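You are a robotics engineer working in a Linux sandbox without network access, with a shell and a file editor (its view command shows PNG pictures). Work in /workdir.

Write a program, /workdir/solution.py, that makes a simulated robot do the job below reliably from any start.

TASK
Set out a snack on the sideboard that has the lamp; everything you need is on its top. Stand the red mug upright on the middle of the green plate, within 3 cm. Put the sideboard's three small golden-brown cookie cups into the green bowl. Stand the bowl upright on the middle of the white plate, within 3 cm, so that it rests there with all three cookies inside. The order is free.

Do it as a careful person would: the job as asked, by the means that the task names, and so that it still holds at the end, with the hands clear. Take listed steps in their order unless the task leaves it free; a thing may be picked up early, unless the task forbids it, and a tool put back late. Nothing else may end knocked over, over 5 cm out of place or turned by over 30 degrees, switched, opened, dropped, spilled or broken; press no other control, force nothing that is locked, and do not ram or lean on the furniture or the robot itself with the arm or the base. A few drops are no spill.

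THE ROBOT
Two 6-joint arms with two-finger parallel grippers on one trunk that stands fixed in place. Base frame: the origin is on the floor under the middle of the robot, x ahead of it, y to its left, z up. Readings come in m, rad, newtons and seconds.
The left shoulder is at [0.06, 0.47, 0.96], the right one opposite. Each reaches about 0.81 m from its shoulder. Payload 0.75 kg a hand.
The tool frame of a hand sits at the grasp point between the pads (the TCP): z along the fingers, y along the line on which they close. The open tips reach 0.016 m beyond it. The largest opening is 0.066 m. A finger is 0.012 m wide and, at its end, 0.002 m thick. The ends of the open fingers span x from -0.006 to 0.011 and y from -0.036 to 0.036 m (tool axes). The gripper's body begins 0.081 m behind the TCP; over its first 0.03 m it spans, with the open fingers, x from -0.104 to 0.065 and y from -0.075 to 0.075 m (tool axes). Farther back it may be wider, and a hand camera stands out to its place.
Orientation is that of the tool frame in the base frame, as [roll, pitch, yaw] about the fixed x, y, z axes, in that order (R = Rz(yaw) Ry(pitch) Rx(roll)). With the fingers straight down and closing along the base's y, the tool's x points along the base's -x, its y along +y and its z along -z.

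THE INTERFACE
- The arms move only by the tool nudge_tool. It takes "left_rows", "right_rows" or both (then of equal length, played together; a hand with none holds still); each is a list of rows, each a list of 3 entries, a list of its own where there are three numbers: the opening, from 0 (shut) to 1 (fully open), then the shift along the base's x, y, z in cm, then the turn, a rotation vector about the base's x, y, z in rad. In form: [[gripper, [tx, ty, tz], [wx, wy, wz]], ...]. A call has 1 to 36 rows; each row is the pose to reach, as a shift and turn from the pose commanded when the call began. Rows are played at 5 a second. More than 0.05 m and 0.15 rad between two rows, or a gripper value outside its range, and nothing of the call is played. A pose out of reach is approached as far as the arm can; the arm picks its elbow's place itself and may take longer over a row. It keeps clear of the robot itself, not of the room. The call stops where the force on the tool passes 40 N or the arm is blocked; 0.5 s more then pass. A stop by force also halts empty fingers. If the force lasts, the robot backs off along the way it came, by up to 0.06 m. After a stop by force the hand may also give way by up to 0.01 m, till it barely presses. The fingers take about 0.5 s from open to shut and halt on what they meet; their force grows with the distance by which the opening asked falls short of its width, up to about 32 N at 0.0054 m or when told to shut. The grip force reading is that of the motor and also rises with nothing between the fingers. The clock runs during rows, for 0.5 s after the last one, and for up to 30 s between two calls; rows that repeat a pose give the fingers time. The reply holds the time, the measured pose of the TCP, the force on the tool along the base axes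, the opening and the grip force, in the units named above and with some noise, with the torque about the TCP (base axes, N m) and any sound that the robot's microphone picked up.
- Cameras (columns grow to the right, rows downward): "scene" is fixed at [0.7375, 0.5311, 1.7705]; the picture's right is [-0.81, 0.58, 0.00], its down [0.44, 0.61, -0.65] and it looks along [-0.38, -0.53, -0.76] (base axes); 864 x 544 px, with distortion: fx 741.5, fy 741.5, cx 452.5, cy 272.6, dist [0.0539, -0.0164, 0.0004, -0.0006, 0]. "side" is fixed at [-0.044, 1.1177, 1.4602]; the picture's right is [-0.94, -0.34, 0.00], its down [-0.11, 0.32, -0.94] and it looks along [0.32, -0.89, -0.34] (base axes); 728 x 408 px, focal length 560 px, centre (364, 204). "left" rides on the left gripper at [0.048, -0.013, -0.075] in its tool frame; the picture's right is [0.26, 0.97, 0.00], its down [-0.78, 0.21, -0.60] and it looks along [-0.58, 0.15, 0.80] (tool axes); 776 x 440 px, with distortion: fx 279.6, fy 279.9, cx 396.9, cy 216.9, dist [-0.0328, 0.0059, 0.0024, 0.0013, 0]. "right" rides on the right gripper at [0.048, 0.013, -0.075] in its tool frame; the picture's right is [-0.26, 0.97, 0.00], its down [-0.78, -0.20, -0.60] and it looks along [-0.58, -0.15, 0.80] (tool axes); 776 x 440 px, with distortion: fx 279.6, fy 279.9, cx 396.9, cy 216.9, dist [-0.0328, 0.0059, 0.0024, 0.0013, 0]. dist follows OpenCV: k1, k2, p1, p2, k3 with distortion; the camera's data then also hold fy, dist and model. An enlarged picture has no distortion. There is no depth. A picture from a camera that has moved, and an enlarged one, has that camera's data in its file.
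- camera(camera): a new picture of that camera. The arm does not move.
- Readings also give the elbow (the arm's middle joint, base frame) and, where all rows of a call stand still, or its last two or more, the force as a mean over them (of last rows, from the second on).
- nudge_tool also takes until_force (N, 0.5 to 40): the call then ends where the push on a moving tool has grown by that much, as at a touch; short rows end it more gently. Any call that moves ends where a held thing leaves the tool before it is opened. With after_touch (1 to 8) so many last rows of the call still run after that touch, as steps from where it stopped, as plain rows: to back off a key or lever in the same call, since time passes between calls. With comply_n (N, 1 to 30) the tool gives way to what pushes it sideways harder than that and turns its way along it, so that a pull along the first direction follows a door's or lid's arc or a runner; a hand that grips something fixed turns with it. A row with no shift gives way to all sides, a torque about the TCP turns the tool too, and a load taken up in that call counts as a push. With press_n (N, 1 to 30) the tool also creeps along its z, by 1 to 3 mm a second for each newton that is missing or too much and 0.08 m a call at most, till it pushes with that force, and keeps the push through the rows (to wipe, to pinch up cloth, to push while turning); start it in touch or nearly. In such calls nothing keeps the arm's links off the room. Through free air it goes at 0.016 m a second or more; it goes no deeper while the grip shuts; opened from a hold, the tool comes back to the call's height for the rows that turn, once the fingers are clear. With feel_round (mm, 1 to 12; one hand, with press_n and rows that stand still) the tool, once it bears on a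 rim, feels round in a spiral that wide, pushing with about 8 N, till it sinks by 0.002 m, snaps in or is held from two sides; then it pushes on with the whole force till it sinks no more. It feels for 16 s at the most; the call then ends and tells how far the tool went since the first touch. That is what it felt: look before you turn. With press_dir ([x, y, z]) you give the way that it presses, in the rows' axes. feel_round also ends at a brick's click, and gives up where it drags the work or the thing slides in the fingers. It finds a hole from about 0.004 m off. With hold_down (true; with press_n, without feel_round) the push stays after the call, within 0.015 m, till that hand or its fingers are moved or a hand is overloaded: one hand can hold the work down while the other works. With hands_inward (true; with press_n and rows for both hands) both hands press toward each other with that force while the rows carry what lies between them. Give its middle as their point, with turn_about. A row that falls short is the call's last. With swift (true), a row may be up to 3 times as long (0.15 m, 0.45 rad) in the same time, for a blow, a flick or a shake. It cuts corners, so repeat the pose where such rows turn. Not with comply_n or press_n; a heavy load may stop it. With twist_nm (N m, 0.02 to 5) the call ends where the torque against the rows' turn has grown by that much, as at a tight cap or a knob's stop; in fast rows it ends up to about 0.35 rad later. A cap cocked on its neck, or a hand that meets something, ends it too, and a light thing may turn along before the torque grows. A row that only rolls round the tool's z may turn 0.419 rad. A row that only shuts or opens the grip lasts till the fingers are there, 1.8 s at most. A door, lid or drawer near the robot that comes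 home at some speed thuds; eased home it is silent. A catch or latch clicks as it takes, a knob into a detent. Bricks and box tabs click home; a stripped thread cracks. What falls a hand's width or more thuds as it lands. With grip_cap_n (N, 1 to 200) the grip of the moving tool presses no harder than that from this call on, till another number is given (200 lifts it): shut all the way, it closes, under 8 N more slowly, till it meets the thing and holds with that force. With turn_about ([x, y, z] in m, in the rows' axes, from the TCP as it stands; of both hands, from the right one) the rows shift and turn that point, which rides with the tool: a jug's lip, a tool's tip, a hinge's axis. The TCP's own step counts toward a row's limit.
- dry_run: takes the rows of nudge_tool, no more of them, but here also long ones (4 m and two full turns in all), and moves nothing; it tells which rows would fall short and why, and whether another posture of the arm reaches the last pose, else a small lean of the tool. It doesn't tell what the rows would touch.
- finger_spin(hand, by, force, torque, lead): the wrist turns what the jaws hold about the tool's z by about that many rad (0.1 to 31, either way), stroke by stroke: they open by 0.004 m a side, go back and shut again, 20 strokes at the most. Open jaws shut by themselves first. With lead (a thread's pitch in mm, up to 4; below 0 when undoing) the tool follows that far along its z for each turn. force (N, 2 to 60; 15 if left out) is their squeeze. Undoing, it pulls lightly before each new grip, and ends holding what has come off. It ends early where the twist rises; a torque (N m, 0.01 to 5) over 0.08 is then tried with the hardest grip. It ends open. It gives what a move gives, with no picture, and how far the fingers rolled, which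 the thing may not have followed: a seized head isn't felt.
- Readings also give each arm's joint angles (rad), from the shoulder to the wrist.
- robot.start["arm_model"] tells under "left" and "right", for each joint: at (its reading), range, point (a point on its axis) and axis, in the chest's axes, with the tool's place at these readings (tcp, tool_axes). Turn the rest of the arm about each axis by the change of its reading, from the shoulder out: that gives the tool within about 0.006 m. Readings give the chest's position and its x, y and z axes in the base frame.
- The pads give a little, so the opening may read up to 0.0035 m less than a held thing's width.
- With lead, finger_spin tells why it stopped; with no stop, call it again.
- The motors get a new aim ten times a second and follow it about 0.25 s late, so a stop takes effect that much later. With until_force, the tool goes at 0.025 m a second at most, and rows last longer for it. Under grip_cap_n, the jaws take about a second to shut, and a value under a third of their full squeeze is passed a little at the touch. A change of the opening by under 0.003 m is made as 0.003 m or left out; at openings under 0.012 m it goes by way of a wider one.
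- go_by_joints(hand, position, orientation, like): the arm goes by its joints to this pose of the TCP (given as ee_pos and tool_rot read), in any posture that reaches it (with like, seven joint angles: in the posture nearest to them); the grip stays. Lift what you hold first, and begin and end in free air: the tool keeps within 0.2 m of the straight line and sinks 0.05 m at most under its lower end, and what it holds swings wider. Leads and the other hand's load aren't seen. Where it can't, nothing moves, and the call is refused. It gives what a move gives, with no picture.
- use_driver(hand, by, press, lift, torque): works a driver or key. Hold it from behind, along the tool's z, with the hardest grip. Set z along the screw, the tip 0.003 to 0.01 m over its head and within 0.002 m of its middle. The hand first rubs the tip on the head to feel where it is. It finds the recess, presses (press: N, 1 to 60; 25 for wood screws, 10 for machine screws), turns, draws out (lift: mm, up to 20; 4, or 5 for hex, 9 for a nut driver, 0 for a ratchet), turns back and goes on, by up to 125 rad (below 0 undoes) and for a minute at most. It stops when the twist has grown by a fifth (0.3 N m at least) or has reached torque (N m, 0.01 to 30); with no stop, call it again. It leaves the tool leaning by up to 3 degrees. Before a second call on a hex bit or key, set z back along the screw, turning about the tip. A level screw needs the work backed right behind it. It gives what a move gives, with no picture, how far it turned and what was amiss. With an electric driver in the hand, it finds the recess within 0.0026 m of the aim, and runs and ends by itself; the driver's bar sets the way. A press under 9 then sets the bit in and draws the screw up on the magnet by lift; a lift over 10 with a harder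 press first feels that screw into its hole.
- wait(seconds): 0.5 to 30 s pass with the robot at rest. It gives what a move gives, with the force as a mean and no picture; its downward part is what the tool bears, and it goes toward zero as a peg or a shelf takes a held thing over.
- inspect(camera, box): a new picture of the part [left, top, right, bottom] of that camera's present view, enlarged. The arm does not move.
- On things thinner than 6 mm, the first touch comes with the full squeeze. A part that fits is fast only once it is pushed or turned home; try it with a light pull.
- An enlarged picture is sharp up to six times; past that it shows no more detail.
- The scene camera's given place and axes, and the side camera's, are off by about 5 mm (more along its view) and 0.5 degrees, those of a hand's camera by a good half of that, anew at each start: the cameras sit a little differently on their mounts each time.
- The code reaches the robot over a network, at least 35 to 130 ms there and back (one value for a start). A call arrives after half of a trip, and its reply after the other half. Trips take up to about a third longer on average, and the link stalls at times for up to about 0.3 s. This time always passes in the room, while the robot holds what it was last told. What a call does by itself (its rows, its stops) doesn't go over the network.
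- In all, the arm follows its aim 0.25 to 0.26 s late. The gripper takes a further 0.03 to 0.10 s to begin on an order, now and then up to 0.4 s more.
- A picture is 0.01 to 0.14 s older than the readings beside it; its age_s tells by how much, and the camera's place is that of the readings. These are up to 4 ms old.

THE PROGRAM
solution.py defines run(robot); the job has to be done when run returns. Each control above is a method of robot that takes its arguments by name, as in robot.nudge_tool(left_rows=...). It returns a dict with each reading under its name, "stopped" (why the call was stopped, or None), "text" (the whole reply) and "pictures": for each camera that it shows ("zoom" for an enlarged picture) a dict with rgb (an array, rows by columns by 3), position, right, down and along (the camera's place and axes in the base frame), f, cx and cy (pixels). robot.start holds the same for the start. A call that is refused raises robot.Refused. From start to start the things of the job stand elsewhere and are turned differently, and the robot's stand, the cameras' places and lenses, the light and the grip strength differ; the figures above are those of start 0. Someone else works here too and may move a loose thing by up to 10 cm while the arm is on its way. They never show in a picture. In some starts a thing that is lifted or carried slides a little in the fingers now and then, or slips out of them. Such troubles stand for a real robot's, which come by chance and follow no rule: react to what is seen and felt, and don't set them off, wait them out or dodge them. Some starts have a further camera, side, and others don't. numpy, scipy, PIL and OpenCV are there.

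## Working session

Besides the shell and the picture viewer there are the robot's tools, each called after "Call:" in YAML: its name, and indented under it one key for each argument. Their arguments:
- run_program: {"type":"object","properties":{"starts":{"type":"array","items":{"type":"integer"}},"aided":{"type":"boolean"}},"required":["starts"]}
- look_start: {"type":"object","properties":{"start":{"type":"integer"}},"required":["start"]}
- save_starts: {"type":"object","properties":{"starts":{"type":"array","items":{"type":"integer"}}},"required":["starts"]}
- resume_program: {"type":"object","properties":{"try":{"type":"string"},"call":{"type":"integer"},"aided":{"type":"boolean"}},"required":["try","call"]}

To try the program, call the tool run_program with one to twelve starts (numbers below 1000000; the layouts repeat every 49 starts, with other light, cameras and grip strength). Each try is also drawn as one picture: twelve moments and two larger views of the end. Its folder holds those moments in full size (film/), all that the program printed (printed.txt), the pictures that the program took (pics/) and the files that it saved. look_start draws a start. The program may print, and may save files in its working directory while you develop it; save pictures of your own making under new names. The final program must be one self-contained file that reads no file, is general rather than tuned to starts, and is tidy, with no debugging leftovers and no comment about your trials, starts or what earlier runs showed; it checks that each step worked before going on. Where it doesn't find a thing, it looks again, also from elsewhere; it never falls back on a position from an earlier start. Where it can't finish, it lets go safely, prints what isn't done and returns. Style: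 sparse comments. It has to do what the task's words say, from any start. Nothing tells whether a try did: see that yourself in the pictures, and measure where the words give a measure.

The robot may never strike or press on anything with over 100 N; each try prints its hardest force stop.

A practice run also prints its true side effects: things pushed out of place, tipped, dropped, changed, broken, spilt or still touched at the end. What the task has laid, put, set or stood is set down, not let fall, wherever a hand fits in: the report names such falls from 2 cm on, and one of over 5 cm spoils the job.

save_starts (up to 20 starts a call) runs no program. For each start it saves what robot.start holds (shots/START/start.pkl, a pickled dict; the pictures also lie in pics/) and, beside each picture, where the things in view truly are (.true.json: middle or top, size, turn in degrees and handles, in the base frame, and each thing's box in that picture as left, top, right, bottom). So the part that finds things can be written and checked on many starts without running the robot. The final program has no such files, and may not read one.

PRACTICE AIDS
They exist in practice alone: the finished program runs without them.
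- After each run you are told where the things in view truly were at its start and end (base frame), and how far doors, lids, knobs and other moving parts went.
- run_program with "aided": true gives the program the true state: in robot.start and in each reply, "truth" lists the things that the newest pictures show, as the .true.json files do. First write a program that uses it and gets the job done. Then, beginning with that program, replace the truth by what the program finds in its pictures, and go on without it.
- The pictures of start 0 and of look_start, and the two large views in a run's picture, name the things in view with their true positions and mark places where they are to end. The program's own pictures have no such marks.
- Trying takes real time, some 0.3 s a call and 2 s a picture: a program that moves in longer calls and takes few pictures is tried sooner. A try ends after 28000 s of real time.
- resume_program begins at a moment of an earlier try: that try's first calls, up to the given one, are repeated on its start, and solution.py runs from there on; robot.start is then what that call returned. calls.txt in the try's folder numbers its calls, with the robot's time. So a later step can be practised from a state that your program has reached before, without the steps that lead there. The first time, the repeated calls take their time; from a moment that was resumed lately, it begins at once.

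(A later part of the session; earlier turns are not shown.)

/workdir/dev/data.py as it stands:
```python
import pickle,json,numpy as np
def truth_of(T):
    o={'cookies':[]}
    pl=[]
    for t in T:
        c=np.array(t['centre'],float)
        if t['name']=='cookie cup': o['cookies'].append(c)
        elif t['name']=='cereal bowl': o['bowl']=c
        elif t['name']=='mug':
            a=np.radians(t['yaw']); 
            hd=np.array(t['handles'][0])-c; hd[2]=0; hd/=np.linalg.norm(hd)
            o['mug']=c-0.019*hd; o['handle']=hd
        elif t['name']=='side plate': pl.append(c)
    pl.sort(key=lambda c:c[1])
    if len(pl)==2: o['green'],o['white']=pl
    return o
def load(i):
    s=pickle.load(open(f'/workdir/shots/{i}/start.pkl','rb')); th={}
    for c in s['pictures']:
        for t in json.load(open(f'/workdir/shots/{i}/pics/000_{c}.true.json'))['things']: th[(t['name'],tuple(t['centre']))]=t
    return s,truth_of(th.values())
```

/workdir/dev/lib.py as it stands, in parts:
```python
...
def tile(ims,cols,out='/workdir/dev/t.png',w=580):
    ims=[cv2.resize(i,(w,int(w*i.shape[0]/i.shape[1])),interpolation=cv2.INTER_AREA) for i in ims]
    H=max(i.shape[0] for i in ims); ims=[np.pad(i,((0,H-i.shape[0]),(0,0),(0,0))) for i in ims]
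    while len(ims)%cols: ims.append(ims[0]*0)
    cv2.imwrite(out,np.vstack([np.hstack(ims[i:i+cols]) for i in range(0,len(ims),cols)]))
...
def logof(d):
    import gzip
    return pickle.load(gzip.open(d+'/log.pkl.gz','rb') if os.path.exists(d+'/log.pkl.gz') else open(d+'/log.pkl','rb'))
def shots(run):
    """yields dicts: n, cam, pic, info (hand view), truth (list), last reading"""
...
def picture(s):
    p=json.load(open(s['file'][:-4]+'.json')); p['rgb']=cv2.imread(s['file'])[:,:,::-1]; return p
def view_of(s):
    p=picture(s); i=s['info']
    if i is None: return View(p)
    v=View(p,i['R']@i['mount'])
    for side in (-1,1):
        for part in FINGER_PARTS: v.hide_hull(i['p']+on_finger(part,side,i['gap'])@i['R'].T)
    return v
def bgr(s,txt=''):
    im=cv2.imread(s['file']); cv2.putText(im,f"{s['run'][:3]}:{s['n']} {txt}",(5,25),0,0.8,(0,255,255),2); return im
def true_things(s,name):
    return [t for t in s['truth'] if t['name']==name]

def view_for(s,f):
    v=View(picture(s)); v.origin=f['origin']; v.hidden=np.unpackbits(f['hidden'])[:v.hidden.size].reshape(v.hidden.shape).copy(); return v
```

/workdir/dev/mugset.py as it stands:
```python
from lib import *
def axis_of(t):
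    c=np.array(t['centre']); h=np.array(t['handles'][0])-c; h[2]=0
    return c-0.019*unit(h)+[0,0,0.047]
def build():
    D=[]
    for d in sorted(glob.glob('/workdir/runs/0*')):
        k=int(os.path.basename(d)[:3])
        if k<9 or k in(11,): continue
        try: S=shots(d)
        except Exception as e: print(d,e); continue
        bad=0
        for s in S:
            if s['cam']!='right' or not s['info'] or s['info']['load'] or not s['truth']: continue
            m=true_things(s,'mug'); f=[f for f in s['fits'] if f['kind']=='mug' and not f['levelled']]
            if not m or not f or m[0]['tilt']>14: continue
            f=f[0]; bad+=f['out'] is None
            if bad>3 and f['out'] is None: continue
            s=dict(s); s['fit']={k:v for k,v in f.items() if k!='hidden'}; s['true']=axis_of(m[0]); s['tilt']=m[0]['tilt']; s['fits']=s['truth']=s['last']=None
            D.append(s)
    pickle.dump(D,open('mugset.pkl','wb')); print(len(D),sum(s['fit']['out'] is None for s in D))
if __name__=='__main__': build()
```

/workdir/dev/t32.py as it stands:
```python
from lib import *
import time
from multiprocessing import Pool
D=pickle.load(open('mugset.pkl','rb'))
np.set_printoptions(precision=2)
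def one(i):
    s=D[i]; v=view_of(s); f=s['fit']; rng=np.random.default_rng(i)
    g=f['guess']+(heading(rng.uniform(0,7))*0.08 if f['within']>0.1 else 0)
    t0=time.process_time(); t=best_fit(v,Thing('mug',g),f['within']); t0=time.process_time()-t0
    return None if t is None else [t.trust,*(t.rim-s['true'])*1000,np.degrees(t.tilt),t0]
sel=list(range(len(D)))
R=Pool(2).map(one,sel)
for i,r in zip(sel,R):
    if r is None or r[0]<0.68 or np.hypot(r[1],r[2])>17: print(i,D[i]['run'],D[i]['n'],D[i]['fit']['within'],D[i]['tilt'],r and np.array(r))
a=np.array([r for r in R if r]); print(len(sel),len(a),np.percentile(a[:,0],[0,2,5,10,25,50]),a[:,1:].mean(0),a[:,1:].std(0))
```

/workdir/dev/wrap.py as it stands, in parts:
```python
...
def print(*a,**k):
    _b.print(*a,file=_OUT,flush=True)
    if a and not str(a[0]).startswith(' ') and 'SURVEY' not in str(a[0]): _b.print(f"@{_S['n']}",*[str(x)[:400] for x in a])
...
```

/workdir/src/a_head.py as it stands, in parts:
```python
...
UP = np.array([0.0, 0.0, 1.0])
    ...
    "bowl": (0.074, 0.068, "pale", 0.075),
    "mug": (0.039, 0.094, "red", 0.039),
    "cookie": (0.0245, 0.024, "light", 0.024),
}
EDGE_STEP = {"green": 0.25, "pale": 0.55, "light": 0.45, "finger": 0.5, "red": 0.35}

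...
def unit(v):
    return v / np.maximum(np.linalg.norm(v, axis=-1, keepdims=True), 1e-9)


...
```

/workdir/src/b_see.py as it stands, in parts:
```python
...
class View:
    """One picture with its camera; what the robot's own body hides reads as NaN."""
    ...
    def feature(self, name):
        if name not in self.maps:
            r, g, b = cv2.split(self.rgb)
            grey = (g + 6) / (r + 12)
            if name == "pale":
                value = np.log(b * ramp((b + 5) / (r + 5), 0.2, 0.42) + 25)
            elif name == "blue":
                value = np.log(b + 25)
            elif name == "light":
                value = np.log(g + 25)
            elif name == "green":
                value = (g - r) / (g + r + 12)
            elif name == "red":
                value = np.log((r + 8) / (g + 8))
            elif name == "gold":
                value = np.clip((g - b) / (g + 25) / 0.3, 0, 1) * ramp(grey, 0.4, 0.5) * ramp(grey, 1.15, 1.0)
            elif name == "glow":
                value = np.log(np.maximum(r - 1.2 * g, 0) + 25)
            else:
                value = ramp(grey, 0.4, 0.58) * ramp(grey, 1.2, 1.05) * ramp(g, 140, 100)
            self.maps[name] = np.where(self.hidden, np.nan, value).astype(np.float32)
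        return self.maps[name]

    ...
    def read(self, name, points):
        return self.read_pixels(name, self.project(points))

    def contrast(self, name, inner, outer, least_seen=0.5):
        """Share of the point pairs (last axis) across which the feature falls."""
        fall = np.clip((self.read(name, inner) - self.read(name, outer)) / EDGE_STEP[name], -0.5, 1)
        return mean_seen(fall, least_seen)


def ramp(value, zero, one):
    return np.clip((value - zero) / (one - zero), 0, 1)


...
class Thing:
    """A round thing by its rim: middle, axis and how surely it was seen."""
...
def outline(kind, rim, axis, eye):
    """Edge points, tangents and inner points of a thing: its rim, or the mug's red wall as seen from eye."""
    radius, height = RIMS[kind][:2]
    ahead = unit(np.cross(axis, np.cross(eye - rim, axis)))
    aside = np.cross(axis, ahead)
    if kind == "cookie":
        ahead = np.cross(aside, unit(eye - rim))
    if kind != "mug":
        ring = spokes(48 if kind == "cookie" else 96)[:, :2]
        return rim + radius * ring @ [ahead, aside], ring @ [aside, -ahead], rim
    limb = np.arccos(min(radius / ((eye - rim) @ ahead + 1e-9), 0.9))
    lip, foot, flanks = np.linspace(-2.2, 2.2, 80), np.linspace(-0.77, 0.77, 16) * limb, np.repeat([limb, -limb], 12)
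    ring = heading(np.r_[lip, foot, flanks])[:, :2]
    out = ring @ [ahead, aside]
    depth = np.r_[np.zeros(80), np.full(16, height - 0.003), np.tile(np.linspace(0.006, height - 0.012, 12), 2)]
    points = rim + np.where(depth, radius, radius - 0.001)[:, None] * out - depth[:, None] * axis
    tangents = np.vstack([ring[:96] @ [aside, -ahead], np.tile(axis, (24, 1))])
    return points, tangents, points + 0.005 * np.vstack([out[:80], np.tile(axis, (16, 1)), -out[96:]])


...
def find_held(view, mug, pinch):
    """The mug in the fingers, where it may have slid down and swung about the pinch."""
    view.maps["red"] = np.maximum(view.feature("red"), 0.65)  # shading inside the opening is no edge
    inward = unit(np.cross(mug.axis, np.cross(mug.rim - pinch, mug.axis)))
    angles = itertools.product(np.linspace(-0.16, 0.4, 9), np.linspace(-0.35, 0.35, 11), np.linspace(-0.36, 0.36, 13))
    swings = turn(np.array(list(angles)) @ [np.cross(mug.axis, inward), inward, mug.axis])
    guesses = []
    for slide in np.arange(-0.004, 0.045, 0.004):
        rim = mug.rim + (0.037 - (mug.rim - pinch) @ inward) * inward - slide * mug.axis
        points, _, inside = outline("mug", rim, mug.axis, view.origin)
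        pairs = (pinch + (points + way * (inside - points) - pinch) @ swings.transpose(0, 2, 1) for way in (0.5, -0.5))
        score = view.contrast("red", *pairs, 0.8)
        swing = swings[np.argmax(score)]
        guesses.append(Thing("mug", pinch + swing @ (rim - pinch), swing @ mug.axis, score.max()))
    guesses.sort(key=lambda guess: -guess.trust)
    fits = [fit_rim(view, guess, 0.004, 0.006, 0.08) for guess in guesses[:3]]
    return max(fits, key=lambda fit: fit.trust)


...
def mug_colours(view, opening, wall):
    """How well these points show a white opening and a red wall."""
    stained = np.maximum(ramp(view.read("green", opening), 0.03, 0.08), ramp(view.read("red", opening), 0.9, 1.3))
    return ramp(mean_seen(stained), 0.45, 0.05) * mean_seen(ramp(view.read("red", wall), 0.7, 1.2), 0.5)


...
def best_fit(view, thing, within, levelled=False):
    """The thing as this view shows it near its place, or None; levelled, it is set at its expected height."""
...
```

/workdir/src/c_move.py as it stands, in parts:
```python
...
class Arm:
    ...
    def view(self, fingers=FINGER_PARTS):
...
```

Call:
run_program:
  starts: [70,76,79,66,63,15]
  aided: true

```text
start 70: the program ran to its end; ended at 217 s after 158 calls; force stops 0; side effects: none; picture: runs/019_start70/film.png
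truly, at the start (base frame, m): mug middle [0.423, -0.083, 0.947], turned -90.0 degrees; side plate middle [0.6, -0.085, 0.91], turned -90.0 degrees; cookie cup middle [0.363, 0.23, 0.92], turned -87.0 degrees; cereal bowl middle [0.43, 0.1, 0.934], turned -90.0 degrees; cookie cup middle [0.438, 0.23, 0.921], turned 78.0 degrees; cookie cup middle [0.365, 0.368, 0.92], turned -122.0 degrees; side plate middle [0.61, 0.12, 0.911], turned -90.0 degrees; lamp knob middle [0.399, 0.614, 0.985], turned to 90.0 degrees (shut 0.0, open 90.0); table lamp cord middle [0.647, 0.228, 0.913]
truly, at the end (base frame, m): mug middle [0.618, -0.081, 0.954], turned -65.0 degrees; side plate middle [0.6, -0.085, 0.91], turned -90.0 degrees; cookie cup middle [0.595, 0.097, 0.94], turned -152.0 degrees; cereal bowl middle [0.609, 0.121, 0.941], turned -122.0 degrees; cookie cup middle [0.605, 0.14, 0.936], turned 30.0 degrees; cookie cup middle [0.635, 0.108, 0.947], turned -123.0 degrees; side plate middle [0.61, 0.12, 0.911], turned -90.0 degrees
truly, parts that move: lamp knob turns from 0 (shut) to 90 (open) degrees: 90 at the start, 90 to 90 on the way, 90 at the end; right sideboard drawer slides from 0 (shut) to 340 (open) mm: 0 at the start, 0 to 0 on the way, 0 at the end; wide sideboard drawer slides from 0 (shut) to 340 (open) mm: 0 at the start, 0 to 0 on the way, 0 at the end
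@158 END 158 calls 214s real 371

start 76: the program ran to its end; ended at 222 s after 172 calls; force stops 0; side effects: none; picture: runs/019_start76/film.png
truly, at the start (base frame, m): mug middle [0.292, -0.169, 0.947], turned -90.0 degrees; side plate middle [0.55, -0.135, 0.91], turned -90.0 degrees; cookie cup middle [0.338, 0.172, 0.92], turned 73.0 degrees; cereal bowl middle [0.347, 0.02, 0.934], turned -101.0 degrees; cookie cup middle [0.412, 0.228, 0.921], turned -117.0 degrees; cookie cup middle [0.31, 0.245, 0.92], turned -111.0 degrees; side plate middle [0.56, 0.07, 0.911], turned -90.0 degrees; table lamp cord middle [0.597, 0.178, 0.913]
truly, at the end (base frame, m): mug middle [0.548, -0.147, 0.954], turned -109.0 degrees; side plate middle [0.55, -0.135, 0.91], turned -90.0 degrees; cookie cup middle [0.543, 0.062, 0.935], turned 107.0 degrees; cereal bowl middle [0.561, 0.065, 0.941], turned -51.0 degrees; cookie cup middle [0.583, 0.08, 0.946], turned -48.0 degrees; cookie cup middle [0.576, 0.035, 0.95], turned -142.0 degrees; side plate middle [0.56, 0.07, 0.911], turned -90.0 degrees; lamp knob middle [0.349, 0.564, 0.985], turned to 90.0 degrees (shut 0.0, open 90.0); table lamp middle [0.349, 0.652, 1.075], turned -90.0 degrees; table lamp cord middle [0.597, 0.178, 0.913]
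truly, parts that move: lamp knob turns from 0 (shut) to 90 (open) degrees: 90 at the start, 90 to 90 on the way, 90 at the end; right sideboard drawer slides from 0 (shut) to 340 (open) mm: 0 at the start, 0 to 0 on the way, 0 at the end
@128 Looking again: the mug slid in the fingers.
@172 END 172 calls 219s real 394

start 79: the program ran to its end; ended at 426 s after 333 calls; force stops 0; side effects: none; picture: runs/019_start79/film.png
truly, at the start (base frame, m): mug middle [0.37, -0.217, 0.947], turned -90.0 degrees; side plate middle [0.6, -0.185, 0.91], turned -90.0 degrees; cookie cup middle [0.338, 0.113, 0.92], turned -134.0 degrees; cereal bowl middle [0.389, -0.022, 0.934], turned -172.0 degrees; cookie cup middle [0.466, 0.22, 0.921], turned 176.0 degrees; cookie cup middle [0.363, 0.241, 0.92], turned -162.0 degrees; side plate middle [0.61, 0.02, 0.911], turned -90.0 degrees; table lamp cord middle [0.647, 0.128, 0.913]
truly, at the end (base frame, m): mug middle [0.62, -0.219, 0.954], turned -27.0 degrees; side plate middle [0.6, -0.185, 0.91], turned -90.0 degrees; cookie cup middle [0.585, 0.012, 0.935], turned -94.0 degrees; cereal bowl middle [0.603, 0.014, 0.941], turned -129.0 degrees; cookie cup middle [0.63, 0.021, 0.944], turned -120.0 degrees; cookie cup middle [0.611, -0.02, 0.95], turned 152.0 degrees; side plate middle [0.61, 0.02, 0.911], turned -90.0 degrees; lamp knob middle [0.399, 0.514, 0.985], turned to 90.0 degrees (shut 0.0, open 90.0); table lamp middle [0.399, 0.602, 1.075], turned -90.0 degrees
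truly, parts that move: lamp knob turns from 0 (shut) to 90 (open) degrees: 90 at the start, 90 to 90 on the way, 90 at the end; right sideboard drawer slides from 0 (shut) to 340 (open) mm: 0 at the start, 0 to 0 on the way, 0 at the end; wide sideboard drawer slides from 0 (shut) to 340 (open) mm: 0 at the start, 0 to 0 on the way, 0 at the end
@40 Looking again: the cookie is not where it was.
@157 Looking again: the mug slid in the fingers.
@186 Looking again: the mug slid in the fingers.
@216 Looking again: the mug slid in the fingers.
@239 Looking again: the mug slid in the fingers.
@268 Looking again: the mug slid in the fingers.
@319 Looking again: the mug is not where it was.
@327 Looking again: the mug is not where it was.
@333 Not done: the mug on the middle of the green plate.
@333 END 333 calls 424s real 750

start 66: the program ran to its end; ended at 252 s after 182 calls; force stops 0; side effects: none; picture: runs/019_start66/film.png
truly, at the start (base frame, m): mug middle [0.309, -0.175, 0.947], turned -90.0 degrees; side plate middle [0.55, -0.135, 0.91], turned -90.0 degrees; cookie cup middle [0.304, 0.18, 0.92], turned -97.0 degrees; cereal bowl middle [0.341, 0.016, 0.934], turned 70.0 degrees; cookie cup middle [0.41, 0.18, 0.921], turned -90.0 degrees; cookie cup middle [0.34, 0.27, 0.92], turned -144.0 degrees; side plate middle [0.56, 0.07, 0.911], turned -90.0 degrees; table lamp cord middle [0.597, 0.178, 0.913]; lamp knob middle [0.349, 0.564, 0.985], turned to 90.0 degrees (shut 0.0, open 90.0)
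truly, at the end (base frame, m): mug middle [0.547, -0.142, 0.954], turned -107.0 degrees; side plate middle [0.55, -0.135, 0.91], turned -90.0 degrees; cookie cup middle [0.533, 0.061, 0.94], turned -55.0 degrees; cereal bowl middle [0.561, 0.068, 0.941], turned 143.0 degrees; cookie cup middle [0.573, 0.042, 0.946], turned -81.0 degrees; cookie cup middle [0.569, 0.086, 0.936], turned -33.0 degrees; side plate middle [0.559, 0.07, 0.911], turned -90.0 degrees; lamp knob middle [0.349, 0.564, 0.985], turned to 90.0 degrees (shut 0.0, open 90.0); table lamp middle [0.349, 0.652, 1.075], turned -90.0 degrees
truly, parts that move: lamp knob turns from 0 (shut) to 90 (open) degrees: 90 at the start, 90 to 90 on the way, 90 at the end; right sideboard drawer slides from 0 (shut) to 340 (open) mm: 0 at the start, 0 to 0 on the way, 0 at the end
@105 Looking again: the bowl slid in the fingers.
@182 END 182 calls 249s real 397

start 63: the program ran to its end; ended at 239 s after 180 calls; force stops 0; side effects: none; picture: runs/019_start63/film.png
truly, at the start (base frame, m): mug middle [0.4, -0.046, 0.947], turned -90.0 degrees; side plate middle [0.55, -0.035, 0.91], turned -90.0 degrees; cookie cup middle [0.327, 0.275, 0.92], turned -127.0 degrees; cereal bowl middle [0.328, 0.121, 0.934], turned 3.0 degrees; cookie cup middle [0.391, 0.421, 0.921], turned 164.0 degrees; cookie cup middle [0.306, 0.43, 0.92], turned 125.0 degrees; side plate middle [0.56, 0.17, 0.911], turned -90.0 degrees; lamp knob middle [0.349, 0.664, 0.985], turned to 90.0 degrees (shut 0.0, open 90.0); table lamp middle [0.349, 0.752, 1.075], turned -90.0 degrees; table lamp cord middle [0.597, 0.278, 0.913]
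truly, at the end (base frame, m): mug middle [0.547, -0.049, 0.954], turned -101.0 degrees; side plate middle [0.55, -0.035, 0.91], turned -90.0 degrees; cookie cup middle [0.559, 0.18, 0.935], turned -169.0 degrees; cereal bowl middle [0.559, 0.162, 0.941], turned -22.0 degrees; cookie cup middle [0.543, 0.138, 0.946], turned 52.0 degrees; cookie cup middle [0.589, 0.149, 0.949], turned 117.0 degrees; side plate middle [0.56, 0.17, 0.911], turned -90.0 degrees; lamp knob middle [0.349, 0.664, 0.985], turned to 90.0 degrees (shut 0.0, open 90.0); table lamp cord middle [0.597, 0.278, 0.913]; right sideboard drawer middle [0.472, 0.116, 0.761], slid to 0.0 (shut 0.0, open 0.34)
truly, parts that move: lamp knob turns from 0 (shut) to 90 (open) degrees: 90 at the start, 90 to 90 on the way, 90 at the end; right sideboard drawer slides from 0 (shut) to 340 (open) mm: 0 at the start, 0 to 0 on the way, 0 at the end; wide sideboard drawer slides from 0 (shut) to 340 (open) mm: 0 at the start, 0 to 0 on the way, 0 at the end
@66 Looking again: the cookie is not where it was.
@180 END 180 calls 236s real 372

start 15: the program ran to its end; ended at 251 s after 191 calls; force stops 0; side effects: none; picture: runs/019_start15/film.png
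truly, at the start (base frame, m): mug middle [0.332, -0.116, 0.947], turned -90.0 degrees; side plate middle [0.55, -0.135, 0.91], turned -90.0 degrees; cookie cup middle [0.331, 0.178, 0.92], turned 120.0 degrees; cereal bowl middle [0.319, 0.054, 0.934], turned 177.0 degrees; cookie cup middle [0.42, 0.288, 0.921], turned 109.0 degrees; cookie cup middle [0.339, 0.376, 0.92], turned -106.0 degrees; side plate middle [0.56, 0.07, 0.911], turned -90.0 degrees; table lamp cord middle [0.597, 0.178, 0.913]; lamp knob middle [0.349, 0.564, 0.985], turned to 90.0 degrees (shut 0.0, open 90.0)
truly, at the end (base frame, m): mug middle [0.551, -0.146, 0.954], turned -92.0 degrees; side plate middle [0.55, -0.135, 0.91], turned -90.0 degrees; cookie cup middle [0.542, 0.067, 0.935], turned 176.0 degrees; cereal bowl middle [0.56, 0.066, 0.941], turned -133.0 degrees; cookie cup middle [0.584, 0.08, 0.946], turned -177.0 degrees; cookie cup middle [0.569, 0.035, 0.948], turned -153.0 degrees; side plate middle [0.56, 0.07, 0.911], turned -90.0 degrees; lamp knob middle [0.349, 0.564, 0.985], turned to 90.0 degrees (shut 0.0, open 90.0); table lamp middle [0.349, 0.652, 1.075], turned -90.0 degrees; table lamp cord middle [0.597, 0.178, 0.913]
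truly, parts that move: lamp knob turns from 0 (shut) to 90 (open) degrees: 90 at the start, 90 to 90 on the way, 90 at the end; right sideboard drawer slides from 0 (shut) to 340 (open) mm: 0 at the start, 0 to 0 on the way, 0 at the end; wide sideboard drawer slides from 0 (shut) to 340 (open) mm: 0 at the start, 0 to 0 on the way, 0 at the end
@191 END 191 calls 248s real 437
```

```bash
cd /workdir/runs; sed -n '/SURVEY.*mug/h;$!d' 019_start79/log.txt >/dev/null; awk '/look mug/{f=1} f' 019_start79/log.txt | grep -v " fit \| r mv" | cut -c1-170 | head -120
```

```text
  138 look mug[393 -186 986] tr0.73 tl0 e[23 12 -8]/0 mt0.65 handle[79 -61] v0.06
  140 look mug[389 -182 982] tr0.72 tl0 e[19 16 -12]/0 mt0.65 handle[79 -61] v0.08
  142 look mug[379 -190 994] tr0.75 tl0 e[9 8 -0]/0 mt0.65 handle[38 92] v0.12
      ~144 mug [378 -213 948] tilt 0 d9
  144 grip (0, 200) g7.0 f32.8 at[356 -160 978]
      ~145 mug [377 -205 961] tilt 9 d15
  146 tracked mug[388 -180 995] tr0.50 tl10 e[14 6 -13]/9 drop 19 bottom -4 slide 13 rock [-16 8 -12]
      ~147 mug [375 -206 953] tilt 9 d8
  152 lower [963 7] True at[354 -153 983]
  155 lower [963 5] True at[346 -145 980]
  156 grip (0.42,) g27.6 f0.1 at[343 -144 974]
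      ~157 mug [373 -195 947] tilt 0 d8
Looking again: the mug slid in the fingers.
163 SURVEY bias[-7 4] bowl[599 18 974] tr1.00 tl1 e[-4 4 -1]/1 | mug[363 -174 994] tr0.89 tl0 e[-3 3 0]/0 | green[597 -182 919] tr1.00 tl1 e[-3 3 0]/0 | white[607 23 920]
  165 look mug[379 -173 999] tr0.77 tl0 e[12 4 5]/0 mt0.89 handle[38 92] v0.06
  167 look mug[372 -174 997] tr0.73 tl0 e[6 3 3]/0 mt0.89 handle[38 92] v0.15
  169 look mug[376 -170 997] tr0.76 tl0 e[9 7 3]/0 mt0.89 handle[38 92] v0.21
  171 look mug[376 -171 997] tr0.75 tl0 e[9 6 3]/0 mt0.89 handle[38 92] v0.27
      ~173 mug [380 -194 948] tilt 1 d7
  173 grip (0, 200) g5.8 f32.4 at[353 -143 979]
      ~174 mug [382 -188 963] tilt 7 d16
  175 tracked mug[385 -162 1001] tr0.47 tl12 e[11 8 -9]/7 drop 15 bottom 2 slide 10 rock [-19 -0 -11]
      ~176 mug [379 -192 954] tilt 7 d10
  181 lower [964 7] True at[352 -139 981]
      ~182 mug [365 -192 949] tilt 3 d14
  184 lower [964 5] True at[335 -142 982]
  185 grip (0.42,) g27.6 f0.0 at[334 -142 981]
Looking again: the mug slid in the fingers.
192 SURVEY bias[-6 5] bowl[599 18 974] tr1.00 tl1 e[-4 4 -1]/1 | mug[355 -169 994] tr0.90 tl1 e[-4 2 0]/0 | green[597 -182 919] tr1.00 tl1 e[-3 3 0]/0 | white[607 23 920]
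  194 look mug[370 -169 999] tr0.70 tl0 e[11 3 5]/0 mt0.89 handle[-99 -13] v0.12
  196 look mug[366 -167 996] tr0.74 tl0 e[8 5 2]/0 mt0.89 handle[-99 -13] v0.14
  198 look mug[366 -166 997] tr0.69 tl0 e[8 6 3]/0 mt0.89 handle[-99 -13] v0.22
  200 grip (0, 200) g7.2 f33.2 at[342 -138 981]
      ~201 mug [371 -181 960] tilt 10 d15
  202 tracked mug[369 -163 1002] tr0.45 tl13 e[7 1 -5]/10 drop 14 bottom 2 slide 7 rock [-16 14 -14]
      ~203 mug [368 -183 977] tilt 9 d17
      ~204 mug [399 -187 974] tilt 9 d31
  205 tracked mug[399 -171 1020] tr0.36 tl8 e[9 -1 -1]/9 drop 11 bottom 22 slide 6 rock [-4 11 -9]
      ~206 mug [398 -190 965] tilt 9 d10
  214 lower [965 7] True at[374 -137 986]
  215 grip (0.42,) g28.1 f0.1 at[376 -140 978]
Looking again: the mug slid in the fingers.
222 SURVEY bias[1 5] bowl[607 19 974] tr1.00 tl1 e[4 5 -1]/1 | mug[393 -164 994] tr0.94 tl1 e[4 3 0]/0 | green[604 -182 919] tr1.00 tl1 e[4 3 0]/0 | white[614 24 920] tr1
  224 look mug[399 -164 998] tr0.78 tl0 e[11 3 4]/0 mt0.89 handle[50 87] v0.12
  226 look mug[396 -160 996] tr0.73 tl0 e[7 7 2]/0 mt0.89 handle[38 92] v0.18
  228 look mug[397 -159 996] tr0.79 tl0 e[8 8 2]/0 mt0.89 handle[38 92] v0.31
      ~230 mug [411 -177 948] tilt 1 d16
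  230 grip (0, 200) g6.2 f33.1 at[377 -128 984]
      ~231 mug [410 -171 961] tilt 9 d14
  232 tracked mug[403 -156 1009] tr0.38 tl9 e[5 -0 1]/9 drop 6 bottom 11 slide 4 rock [5 13 -7]
      ~233 mug [408 -173 953] tilt 9 d8
  237 lower [969 7] True at[375 -124 991]
      ~238 mug [408 -165 947] tilt 0 d6
  238 grip (0.42,) g27.8 f0.5 at[376 -126 983]
Looking again: the mug slid in the fingers.
245 SURVEY bias[8 5] bowl[613 18 974] tr1.00 tl1 e[10 4 -1]/1 | mug[407 -147 994] tr0.93 tl1 e[11 3 0]/0 | green[611 -182 919] tr1.00 tl1 e[11 3 0]/0 | white[621 24 920] 
  247 look mug[406 -146 997] tr0.82 tl0 e[10 4 3]/0 mt0.89 handle[71 -71] v0.16
  249 look mug[402 -142 996] tr0.68 tl0 e[6 8 2]/0 mt0.89 handle[71 -71] v0.16
  251 look mug[403 -142 997] tr0.69 tl0 e[7 9 3]/0 mt0.89 handle[71 -71] v0.25
      ~254 mug [417 -159 949] tilt 3 d11
  254 grip (0, 200) g4.8 f32.8 at[381 -112 988]
      ~255 mug [418 -154 968] tilt 5 d20
  256 tracked mug[409 -133 1017] tr0.44 tl9 e[5 8 2]/5 drop 0 bottom 19 slide 5 rock [14 -1 0]
      ~257 mug [448 -156 958] tilt 13 d32
  258 tracked mug[440 -143 996] tr0.41 tl17 e[6 1 -9]/13 drop 22 bottom -4 slide 12 rock [-21 23 -17]
      ~259 mug [447 -157 952] tilt 12 d6
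  263 lower [972 7] True at[411 -111 1000]
      ~264 mug [442 -144 952] tilt 6 d12
  266 lower [972 5] True at[400 -93 992]
      ~267 mug [438 -146 955] tilt 10 d7
  267 grip (0.42,) g28.3 f0.2 at[393 -91 976]
      ~268 mug [434 -133 947] tilt 0 d16
Looking again: the mug slid in the fingers.
274 SURVEY bias[7 5] bowl[613 19 974] tr1.00 tl1 e[10 5 -1]/1 | mug[427 -123 994] tr0.87 tl1 e[11 3 0]/0 | green[610 -181 919] tr1.00 tl1 e[10 4 0]/0 | white[620 24 920] 
  276 look mug[425 -122 997] tr0.87 tl0 e[9 4 3]/0 mt0.89 handle[0 0] v0.00
  278 look mug[422 -118 997] tr0.70 tl0 e[6 9 3]/0 mt0.89 handle[0 0] v0.00
  280 look mug[422 -118 998] tr0.60 tl0 e[6 9 4]/0 mt0.89 handle[0 0] v0.00
  282 grip (0, 200) g5.8 f32.3 at[399 -90 981]
      ~283 mug [439 -125 965] tilt 8 d18
  284 tracked mug[427 -113 1001] tr0.49 tl15 e[6 7 -11]/8 drop 16 bottom 1 slide 9 rock [-22 9 -14]
      ~285 mug [436 -126 983] tilt 7 d18
      ~286 mug [468 -140 991] tilt 6 d36
  287 tracked mug[454 -130 1041] tr0.46 tl5 e[4 3 3]/6 drop 4 bottom 44 slide 4 rock [6 4 -3]
      ~288 mug [497 -150 982] tilt 7 d32
  289 tracked mug[485 -138 1032] tr0.43 tl5 e[6 5 3]/7 drop 5 bottom 35 slide 6 rock [6 2 -1]
      ~290 mug [533 -160 983] tilt 7 d37
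  291 tracked mug[525 -146 1022] tr0.36 tl9 e[10 6 -8]/7 drop 14 bottom 24 slide 9 rock [-11 9 -10]
      ~292 mug [529 -158 998] tilt 7 d16
      ~293 mug [561 -172 996] tilt 7 d35
  294 tracked mug[551 -158 1035] tr0.29 tl13 e[8 6 -8]/7 drop 15 bottom 35 slide 8 rock [-11 17 -13]
      ~295 mug [595 -183 993] tilt 7 d36
  296 tracked mug[587 -168 1023] tr0.25 tl22 e[8 7 -17]/7 drop 21 bottom 23 slide 11 rock [-29 23 -20]
      ~297 mug [625 -193 981] tilt 8 d33
  298 tracked mug[614 -177 1011] tr0.23 tl24 e[4 7 -17]/8 drop 20 bottom 11 slide 10 rock [-28 31 -20]
  held guess foot[609 -182 917] used foot[617 -152 916] plate[610 -181 919]
      ~300 mug [621 -221 982] tilt 7 d28
      ~302 mug [619 -223 972] tilt 7 d6
  309 lower [971 7] True at[588 -179 993]
      ~310 mug [620 -219 954] tilt 0 d7
  310 grip (0.42,) g27.8 f0.1 at[588 -180 994]
  handle [0 0 0]
317 SURVEY bias[7 5] bowl[612 19 974] tr1.00 tl1 e[9 5 -1]/1 | mug[613 -206 1000] tr0.91 tl1 e[10 5 -1]/0 | green[610 -181 919] tr1.00 tl1 e[10 4 0]/0 | white[620 24 920]
Looking again: the mug is not where it was.
325 SURVEY bias[7 5] bowl[612 19 974] tr1.00 tl1 e[9 5 -1]/1 | mug[613 -206 1000] tr0.91 tl1 e[10 5 -1]/0 | green[610 -181 919] tr1.00 tl1 e[10 4 0]/0 | white[620 24 920]
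Looking again: the mug is not where it was.
333 SURVEY bias[7 5] bowl[612 19 974] tr1.00 tl1 e[9 5 -1]/1 | mug[613 -206 1000] tr0.90 tl1 e[10 5 -1]/0 | green[610 -181 919] tr1.00 tl1 e[10 4 0]/0 | white[620 24 920]
Not done: the mug on the middle of the green plate.
END 333 calls 424s real 750
```

```bash
cd /workdir/dev; cat > t39.py <<'E'
from lib import *
S=shots(sys.argv[1]); ims=[]
for n in map(int,sys.argv[2:]):
    s=[s for s in S if s['n']==n][0]; v=View(picture(s)); r=np.nan_to_num(v.feature('red'))
    a=bgr(s); b=cv2.applyColorMap(np.clip(r*128,0,255).astype(np.uint8),cv2.COLORMAP_TURBO)
    ims+= [a,b]
tile(ims,4,w=480)
E
python3 t39.py 019_start79 142 146 175 205 256 287 296 319
```

```text
(no output)
```

View /workdir/dev/t.png

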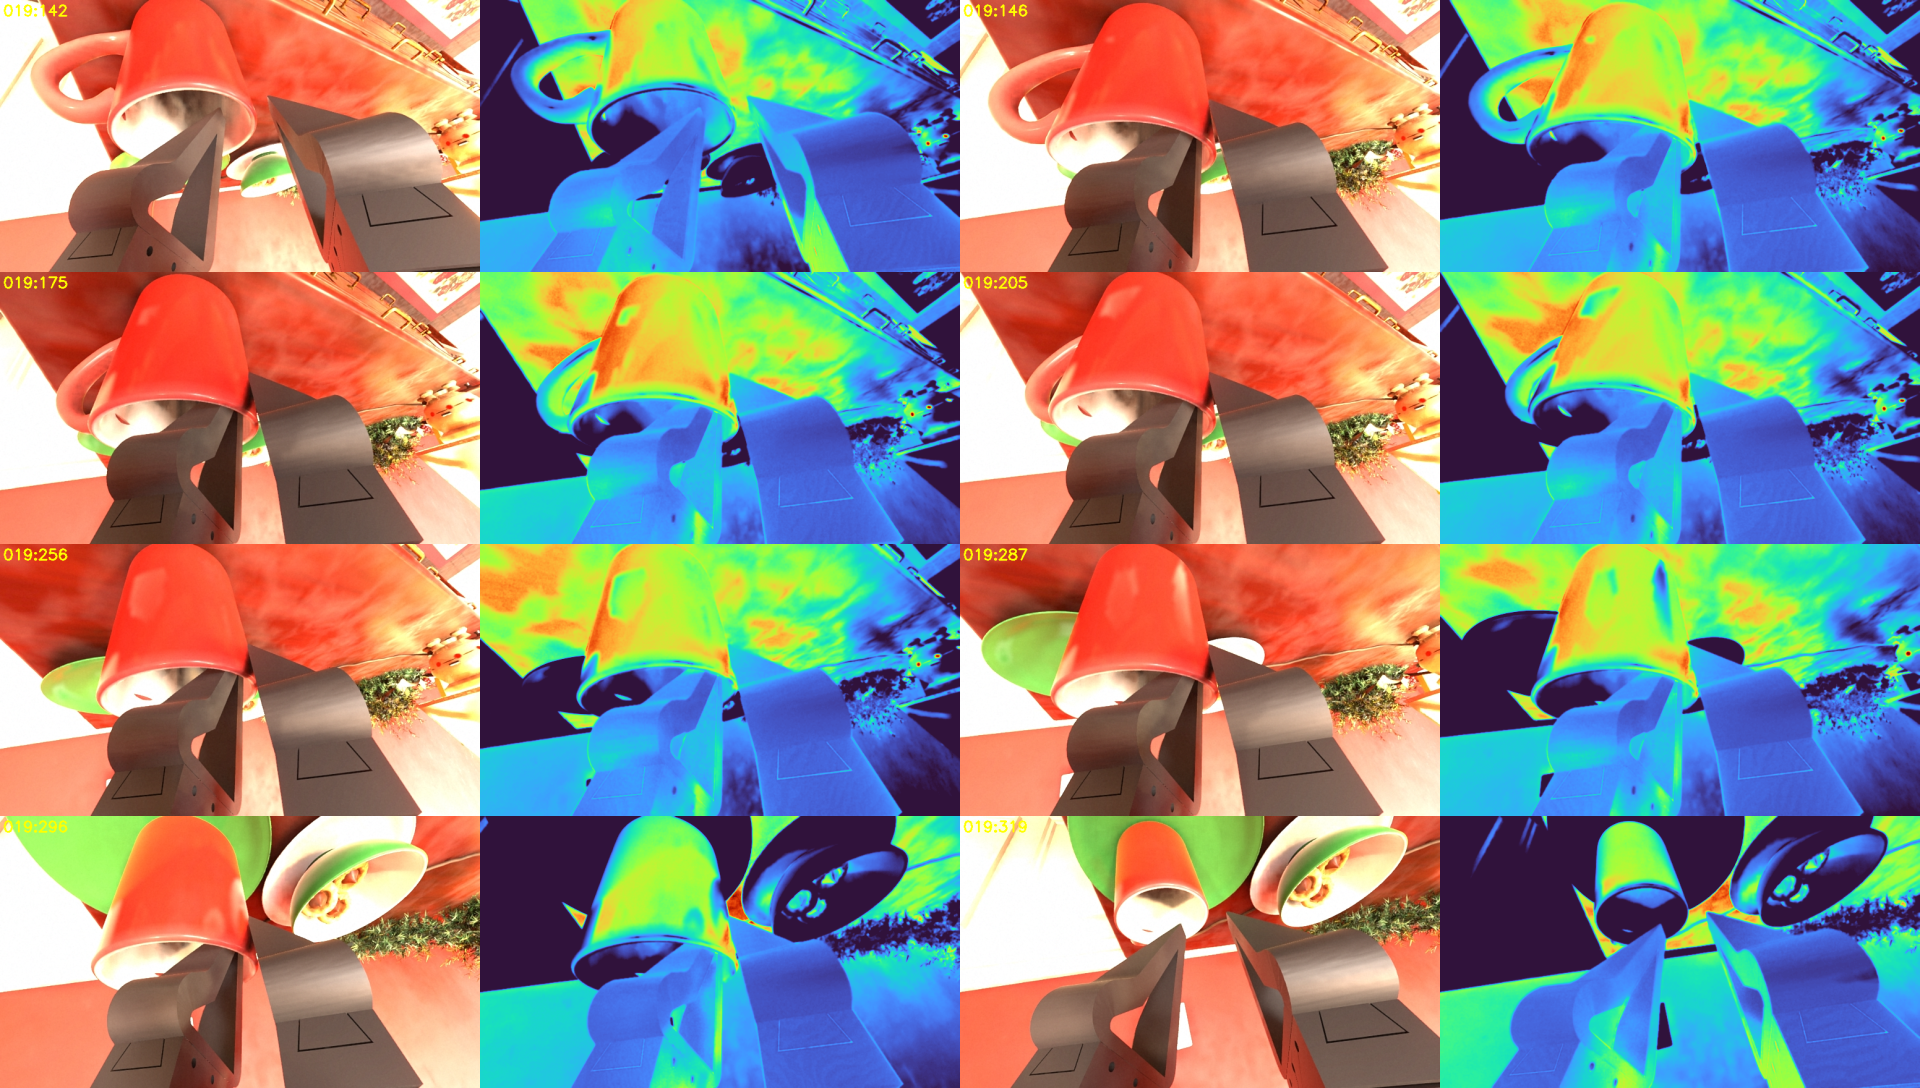

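```bash
cd /workdir/dev; cat > heldset.py <<'E'
from lib import *
D=[]
for d in sorted(glob.glob('/workdir/runs/0*')):
    k=int(os.path.basename(d)[:3])
    if k<14 or k==17: continue
    L=logof(d); took=[(e[0],e[3]) for e in L if e[1]=='took' and e[3]['kind']=='mug']; S=shots(d)
    for j,(n,r) in enumerate(took):
        end=took[j+1][0] if j+1<len(took) else 1e9
        pre=[s for s in S if s['n']<n and s['cam']=='right'][-1]
        rim=r['rim']
        if k<19:
            t=best_fit(view_of(pre),Thing('mug',pre['fits'][0]['guess']),0.02); rim=t.rim if t else rim
        P=[s for s in S if n<s['n']<end and s['cam']=='right' and s['info']['load'] and true_things(s,'mug')]
        if len(P)>3 and 'start79' not in d: P=[P[0],P[len(P)//2],P[-1]]
        z0=true_things(pre,'mug')[0]['centre'][2]
        for s in P:
            s=dict(s); i=s['info']; m=true_things(s,'mug')[0]
            s['g']=(i['p']+i['R']@((rim-r['p'])@r['R']),i['R']@(UP@r['R'])); s['tilt']=m['tilt']; s['drop']=(i['p'][2]-r['p'][2])-(m['centre'][2]-z0); s['take']=n
            s['fits']=s['truth']=s['last']=None; D.append(s)
pickle.dump(D,open('heldset.pkl','wb')); print(len(D))
E
python3 heldset.py
cat > t40.py <<'E'
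from lib import *
import lib
from multiprocessing import Pool
D=pickle.load(open('heldset.pkl','rb'))
np.set_printoptions(precision=2)
_o=lib.outline; RAD=[0.038]
def outl(kind,rim,axis,eye):
    p,t,i=_o(kind,rim,axis,eye); d=(p[:80]-rim)*(RAD[0]/0.038-1); p[:80]+=d; i[:80]+=d; return p,t,i
lib.outline=outl
def feat(v,name):
    v.maps.clear(); red=v.feature('red'); gl=v.feature('glow')
    RAD[0]=0.038
    if name=='r65': m=np.maximum(red,0.65)
    if name=='r45': m=np.maximum(red,0.45); RAD[0]=0.037
    if name=='norm': m=np.maximum(red*1.75/np.percentile(red,96),0.65)
    if name=='glow': m=np.maximum(gl,4.0); RAD[0]=0.0362
    if name=='mix': m=(np.maximum(gl,4.0)+np.maximum(red,0.5))*0.7; RAD[0]=0.0366
    v.maps['red']=(m+0.65).astype(np.float32)
V=sys.argv[1:]
def one(s):
    i=s['info']; v=View(picture(s),i['R']@i['mount']); g=Thing('mug',*s['g']); o=[]
    for k in V:
        feat(v,k); h=find_held(v,g,i['p'])
        o.append([h.trust,np.degrees(h.tilt)-s['tilt'],((g.rim-i['p'])@g.axis-(h.rim-i['p'])@h.axis)*1000,((g.middle-h.middle)[2]-s['drop'])*1000])
    return o
R=np.array(Pool(2).map(one,D)); pickle.dump(R,open('t40.pkl','wb'))
over=np.array(['start79' in s['run'] for s in D]); slid=np.array([s['drop']>0.012 for s in D])
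for j,k in enumerate(V):
    for nm,m in (('norm',~over&~slid),('slid',slid),('over',over&~slid)):
        a=R[m,j]; print(k,nm,m.sum(),'trust',np.percentile(a[:,0],[0,5,50]),'tilt',np.percentile(a[:,1],[0,5,50,95,100]).round(0),'slide',np.percentile(a[:,2],[0,5,50,95,100]).round(0),'drop',np.percentile(a[:,3],[0,5,50,95,100]).round(0))
E
time OMP_NUM_THREADS=1 python3 t40.py r65 r45 norm glow mix
```

```text
129
r65 norm 110 trust [0.61 0.67 0.77] tilt [-4. -3.  0.  3.  3.] slide [-4. -3. -0.  3.  6.] drop [-4. -3. -0.  1. 10.]
r65 slid 5 trust [0.6  0.62 0.72] tilt [-9. -8. -2.  3.  4.] slide [17. 19. 29. 36. 37.] drop [-6. -5. -1. -0. -0.]
r65 over 14 trust [0.23 0.24 0.42] tilt [-2. -2.  4. 15. 16.] slide [ 4.  4.  9. 13. 13.] drop [ 0.  0. 10. 17. 17.]
r45 norm 110 trust [0.52 0.67 0.78] tilt [-6. -3.  1.  3.  6.] slide [-5. -3. -1.  4.  7.] drop [-5. -4. -1.  1. 10.]
r45 slid 5 trust [0.69 0.7  0.71] tilt [-2. -2. -1.  3.  3.] slide [16. 17. 28. 30. 31.] drop [-13. -12.  -4.  -1.  -0.]
r45 over 14 trust [0.37 0.42 0.51] tilt [-4. -4.  2.  7.  7.] slide [ 1.  3.  8. 13. 14.] drop [-2. -2.  7. 10. 10.]
norm norm 110 trust [0.61 0.66 0.78] tilt [-4. -3.  0.  3.  3.] slide [-4. -3. -0.  3.  6.] drop [-4. -3. -0.  1. 10.]
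norm slid 5 trust [0.72 0.72 0.73] tilt [-7. -6. -1.  3.  4.] slide [17. 19. 29. 32. 32.] drop [-6. -6. -3. -0.  0.]
norm over 14 trust [0.44 0.45 0.54] tilt [-6. -6.  2. 11. 12.] slide [ 6.  7.  9. 13. 13.] drop [ 4.  5.  9. 15. 16.]
glow norm 110 trust [0.67 0.71 0.78] tilt [-3. -2.  1.  4.  4.] slide [-4. -3. -1.  3.  4.] drop [-6. -5. -2.  0.  3.]
glow slid 5 trust [0.68 0.69 0.76] tilt [-3. -3. -1.  3.  4.] slide [16. 18. 28. 30. 31.] drop [-12. -10.  -4.  -1.  -1.]
glow over 14 trust [0.55 0.56 0.63] tilt [-3. -3. -0.  3.  4.] slide [ 1.  3.  5. 13. 13.] drop [-2. -1. -0. 14. 14.]
mix norm 110 trust [0.58 0.72 0.81] tilt [-3. -2.  1.  3.  4.] slide [-5. -3. -1.  2.  4.] drop [-6. -4. -1.  0.  3.]
mix slid 5 trust [0.73 0.74 0.79] tilt [-3. -3. -2.  3.  3.] slide [16. 17. 28. 30. 30.] drop [-13. -11.  -5.  -1.  -0.]
mix over 14 trust [0.49 0.52 0.58] tilt [-5. -4. -0.  5.  7.] slide [ 4.  4.  8. 14. 15.] drop [-1. -0.  5. 12. 13.]
real	4m11.872s
user	7m34.131s
sys	0m30.902s
```

```bash
cd /workdir; python3 - <<'E'
def sub(s,a,b):
    assert s.count(a)==1,(s.count(a),a); return s.replace(a,b)
p='src/a_head.py'; s=open(p).read()
s=sub(s,'"mug": (0.039, 0.094, "red", 0.039)','"mug": (0.039, 0.094, "glaze", 0.039)')
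s=sub(s,'"red": 0.35}','"red": 0.35, "glaze": 0.35}')
open(p,'w').write(s)
p='src/b_see.py'; s=open(p).read()
s=sub(s,'''                value = np.log(np.maximum(r - 1.2 * g, 0) + 25)
''','''                value = np.log(np.maximum(r - 1.2 * g, 0) + 25)
            elif name == "glaze":
                value = np.log(np.maximum(r - 1.2 * g, 30) + 25)
''')
s=sub(s,"np.where(depth, radius, radius - 0.001)","np.where(depth, radius, radius - 0.0028)")
s=sub(s,'''    view.maps["red"] = np.maximum(view.feature("red"), 0.65)  # shading inside the opening is no edge
''','')
s=sub(s,'score = view.contrast("red", *pairs, 0.8)','score = view.contrast("glaze", *pairs, 0.8)')
s=sub(s,'ramp(view.read("red", wall), 0.7, 1.2)','ramp(view.read("red", wall), 0.55, 0.9)')
open(p,'w').write(s)
p='dev/mugset.py'; s=open(p).read()
s=s.replace("s['tilt']=m[0]['tilt'];","s['tilt']=m[0]['tilt']; s['handle']=unit((np.array(m[0]['handles'][0])-m[0]['centre'])*[1,1,0]);")
open(p,'w').write(s)
E
cd dev; python3 mugset.py; sed -i 's/r\[0\]<0.68 or np.hypot(r\[1\],r\[2\])>17/r[0]<0.68 or np.hypot(r[1],r[2])>21/' t32.py; time OMP_NUM_THREADS=1 python3 t32.py
cat > t30.py <<'E'
from lib import *
import lib
D=pickle.load(open('mugscene.pkl','rb'))
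np.set_printoptions(precision=2)
R=[]
for s in D:
    f=s['fit']; v=view_for(s,f); o=f['out']; g=o[0] if o else f['guess']
    t=best_fit(v,Thing('mug',f['guess'],f['axis']),f['within'],True)
    R.append([t.trust,*(t.rim-g)[:2]*1000,np.degrees(t.tilt)-s['tilt']] if t else [0,0,0,0])
H=np.array([s['held'] for s in D])
for h in (0,1):
    a=np.array(R)[H==h]; print(h,np.percentile(a[:,0],[0,2,5,10,25,50]),a[:,1:].mean(0),a[:,1:].std(0),abs(a[:,1:]).max(0))
E
python3 t30.py
```

```text
393 11
184 014_start38 122 0.02 0 [  0.6    3.75 -12.83  -1.49   2.71   0.66]
325 018_start70 197 0.11 11 None
350 018_start79 121 0.11 0 [0.6  7.28 2.98 3.35 3.65 1.03]
352 018_start79 137 0.11 0 [0.62 6.86 2.68 4.23 3.25 0.83]
372 019_start79 138 0.11 0 [ 0.63 14.34 10.47 -4.63  3.32  1.37]
373 019_start79 140 0.02 0 [ 0.65 15.51 14.42 -8.97  6.26  1.25]
375 019_start79 165 0.11 0 [0.68 3.93 2.1  8.32 3.79 0.92]
376 019_start79 167 0.02 0 [0.67 4.   4.13 5.09 5.91 0.75]
377 019_start79 169 0.02 0 [0.6  3.66 5.35 5.02 4.4  0.88]
378 019_start79 171 0.02 0 [0.61 3.9  5.03 5.62 4.97 0.96]
380 019_start79 196 0.02 0 [0.58 2.83 4.   4.62 4.76 1.05]
381 019_start79 198 0.02 0 [0.63 2.92 4.68 5.97 5.91 1.01]
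382 019_start79 224 0.11 0 [0.62 3.97 1.25 7.54 4.92 0.81]
383 019_start79 226 0.02 0 [0.63 2.21 5.8  3.37 4.48 0.83]
386 019_start79 249 0.02 0 [0.61 1.54 7.48 2.26 4.92 1.  ]
387 019_start79 251 0.02 0 [0.57 2.79 8.18 3.42 3.59 0.75]
389 019_start79 278 0.02 0 [0.65 2.09 7.33 5.33 8.81 0.8 ]
390 019_start79 280 0.02 0 [0.55 1.68 8.07 2.33 4.39 0.62]
393 392 [0.55 0.62 0.69 0.75 0.81 0.88] [ 0.54 -2.36  1.08  3.32  0.68] [4.31 5.3  4.4  1.82 0.21]
0 [0.7  0.76 0.79 0.8  0.82 0.86] [ 0.18 -0.14  3.02] [0.3  0.79 0.87] [1.56 5.58 4.45]
1 [0.   0.   0.   0.87 0.93 0.94] [ 1.75 -1.28 -0.55] [0.84 1.45 1.37] [3.53 5.46 2.98]
real	2m23.140s
user	4m30.992s
sys	0m2.624s
```

```bash
cd /workdir; python3 - <<'E'
def sub(s,a,b):
    assert s.count(a)==1,(s.count(a),a); return s.replace(a,b)
p='src/a_head.py'; s=open(p).read()
s=sub(s,'"mug": (0.039, 0.094, "glaze", 0.039)','"mug": (0.039, 0.094, "red", 0.039)')
s=sub(s,'"red": 0.35, "glaze": 0.35}','"red": 0.35}')
open(p,'w').write(s)
p='src/b_see.py'; s=open(p).read()
s=sub(s,'''            elif name == "glaze":
                value = np.log(np.maximum(r - 1.2 * g, 30) + 25)
''','')
s=sub(s,"radius - 0.0028)","radius - 0.002)")
s=sub(s,'score = view.contrast("glaze", *pairs, 0.8)','score = view.contrast("red", *pairs, 0.8)')
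s=sub(s,'''    inward = unit(np.cross(mug.axis, np.cross(mug.rim - pinch, mug.axis)))
''','''    view.maps["red"] = np.maximum(view.feature("glow"), 4.0)  # sets the lip off from the fingers and from shade
    inward = unit(np.cross(mug.axis, np.cross(mug.rim - pinch, mug.axis)))
''')
open(p,'w').write(s)
E
cd dev; python3 - <<'E'
s=open('t40.py').read()
a=s.index('_o=lib'); b=s.index('V=sys')
s=s[:a]+"def feat(v,k): v.maps.clear()\n"+s[b:]
open('t41.py','w').write(s)
E
OMP_NUM_THREADS=1 python3 t41.py cur; OMP_NUM_THREADS=1 python3 t32.py; python3 t30.py
```

```text
cur norm 110 trust [0.7  0.73 0.81] tilt [-3. -3.  1.  3.  4.] slide [-4. -3. -1.  3.  5.] drop [-5. -4. -1.  1.  1.]
cur slid 5 trust [0.74 0.75 0.79] tilt [-3. -3. -2.  3.  4.] slide [16. 18. 28. 30. 30.] drop [-11. -10.  -4.  -1.  -0.]
cur over 14 trust [0.5  0.52 0.62] tilt [-4. -4. -1.  3.  4.] slide [ 4.  4.  5. 13. 13.] drop [-1. -1.  1. 14. 15.]
184 014_start38 122 0.02 0 None
325 018_start70 197 0.11 11 None
372 019_start79 138 0.11 0 [ 0.63 18.29 10.48 -4.57  7.03  0.74]
373 019_start79 140 0.02 0 [  0.73  17.14  14.92 -10.16   6.44   0.61]
383 019_start79 226 0.02 0 [0.66 4.24 5.84 3.46 5.7  0.68]
386 019_start79 249 0.02 0 [0.64 4.02 7.54 2.58 4.99 0.68]
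387 019_start79 251 0.02 0 [0.64 4.79 8.28 3.87 4.98 0.63]
390 019_start79 280 0.02 0 [0.61 3.2  7.99 5.74 5.61 0.61]
393 391 [0.61 0.69 0.73 0.77 0.81 0.87] [ 0.75 -1.94  0.63  2.97  0.64] [4.65 5.25 4.44 1.98 0.18]
0 [0.86 0.87 0.88 0.88 0.9  0.93] [ 0.08 -0.06  2.1 ] [0.28 0.79 0.58] [1.44 5.78 3.1 ]
1 [0.   0.   0.   0.9  0.94 0.95] [ 1.03 -1.06 -0.36] [0.62 1.44 1.09] [2.79 5.24 2.49]
```

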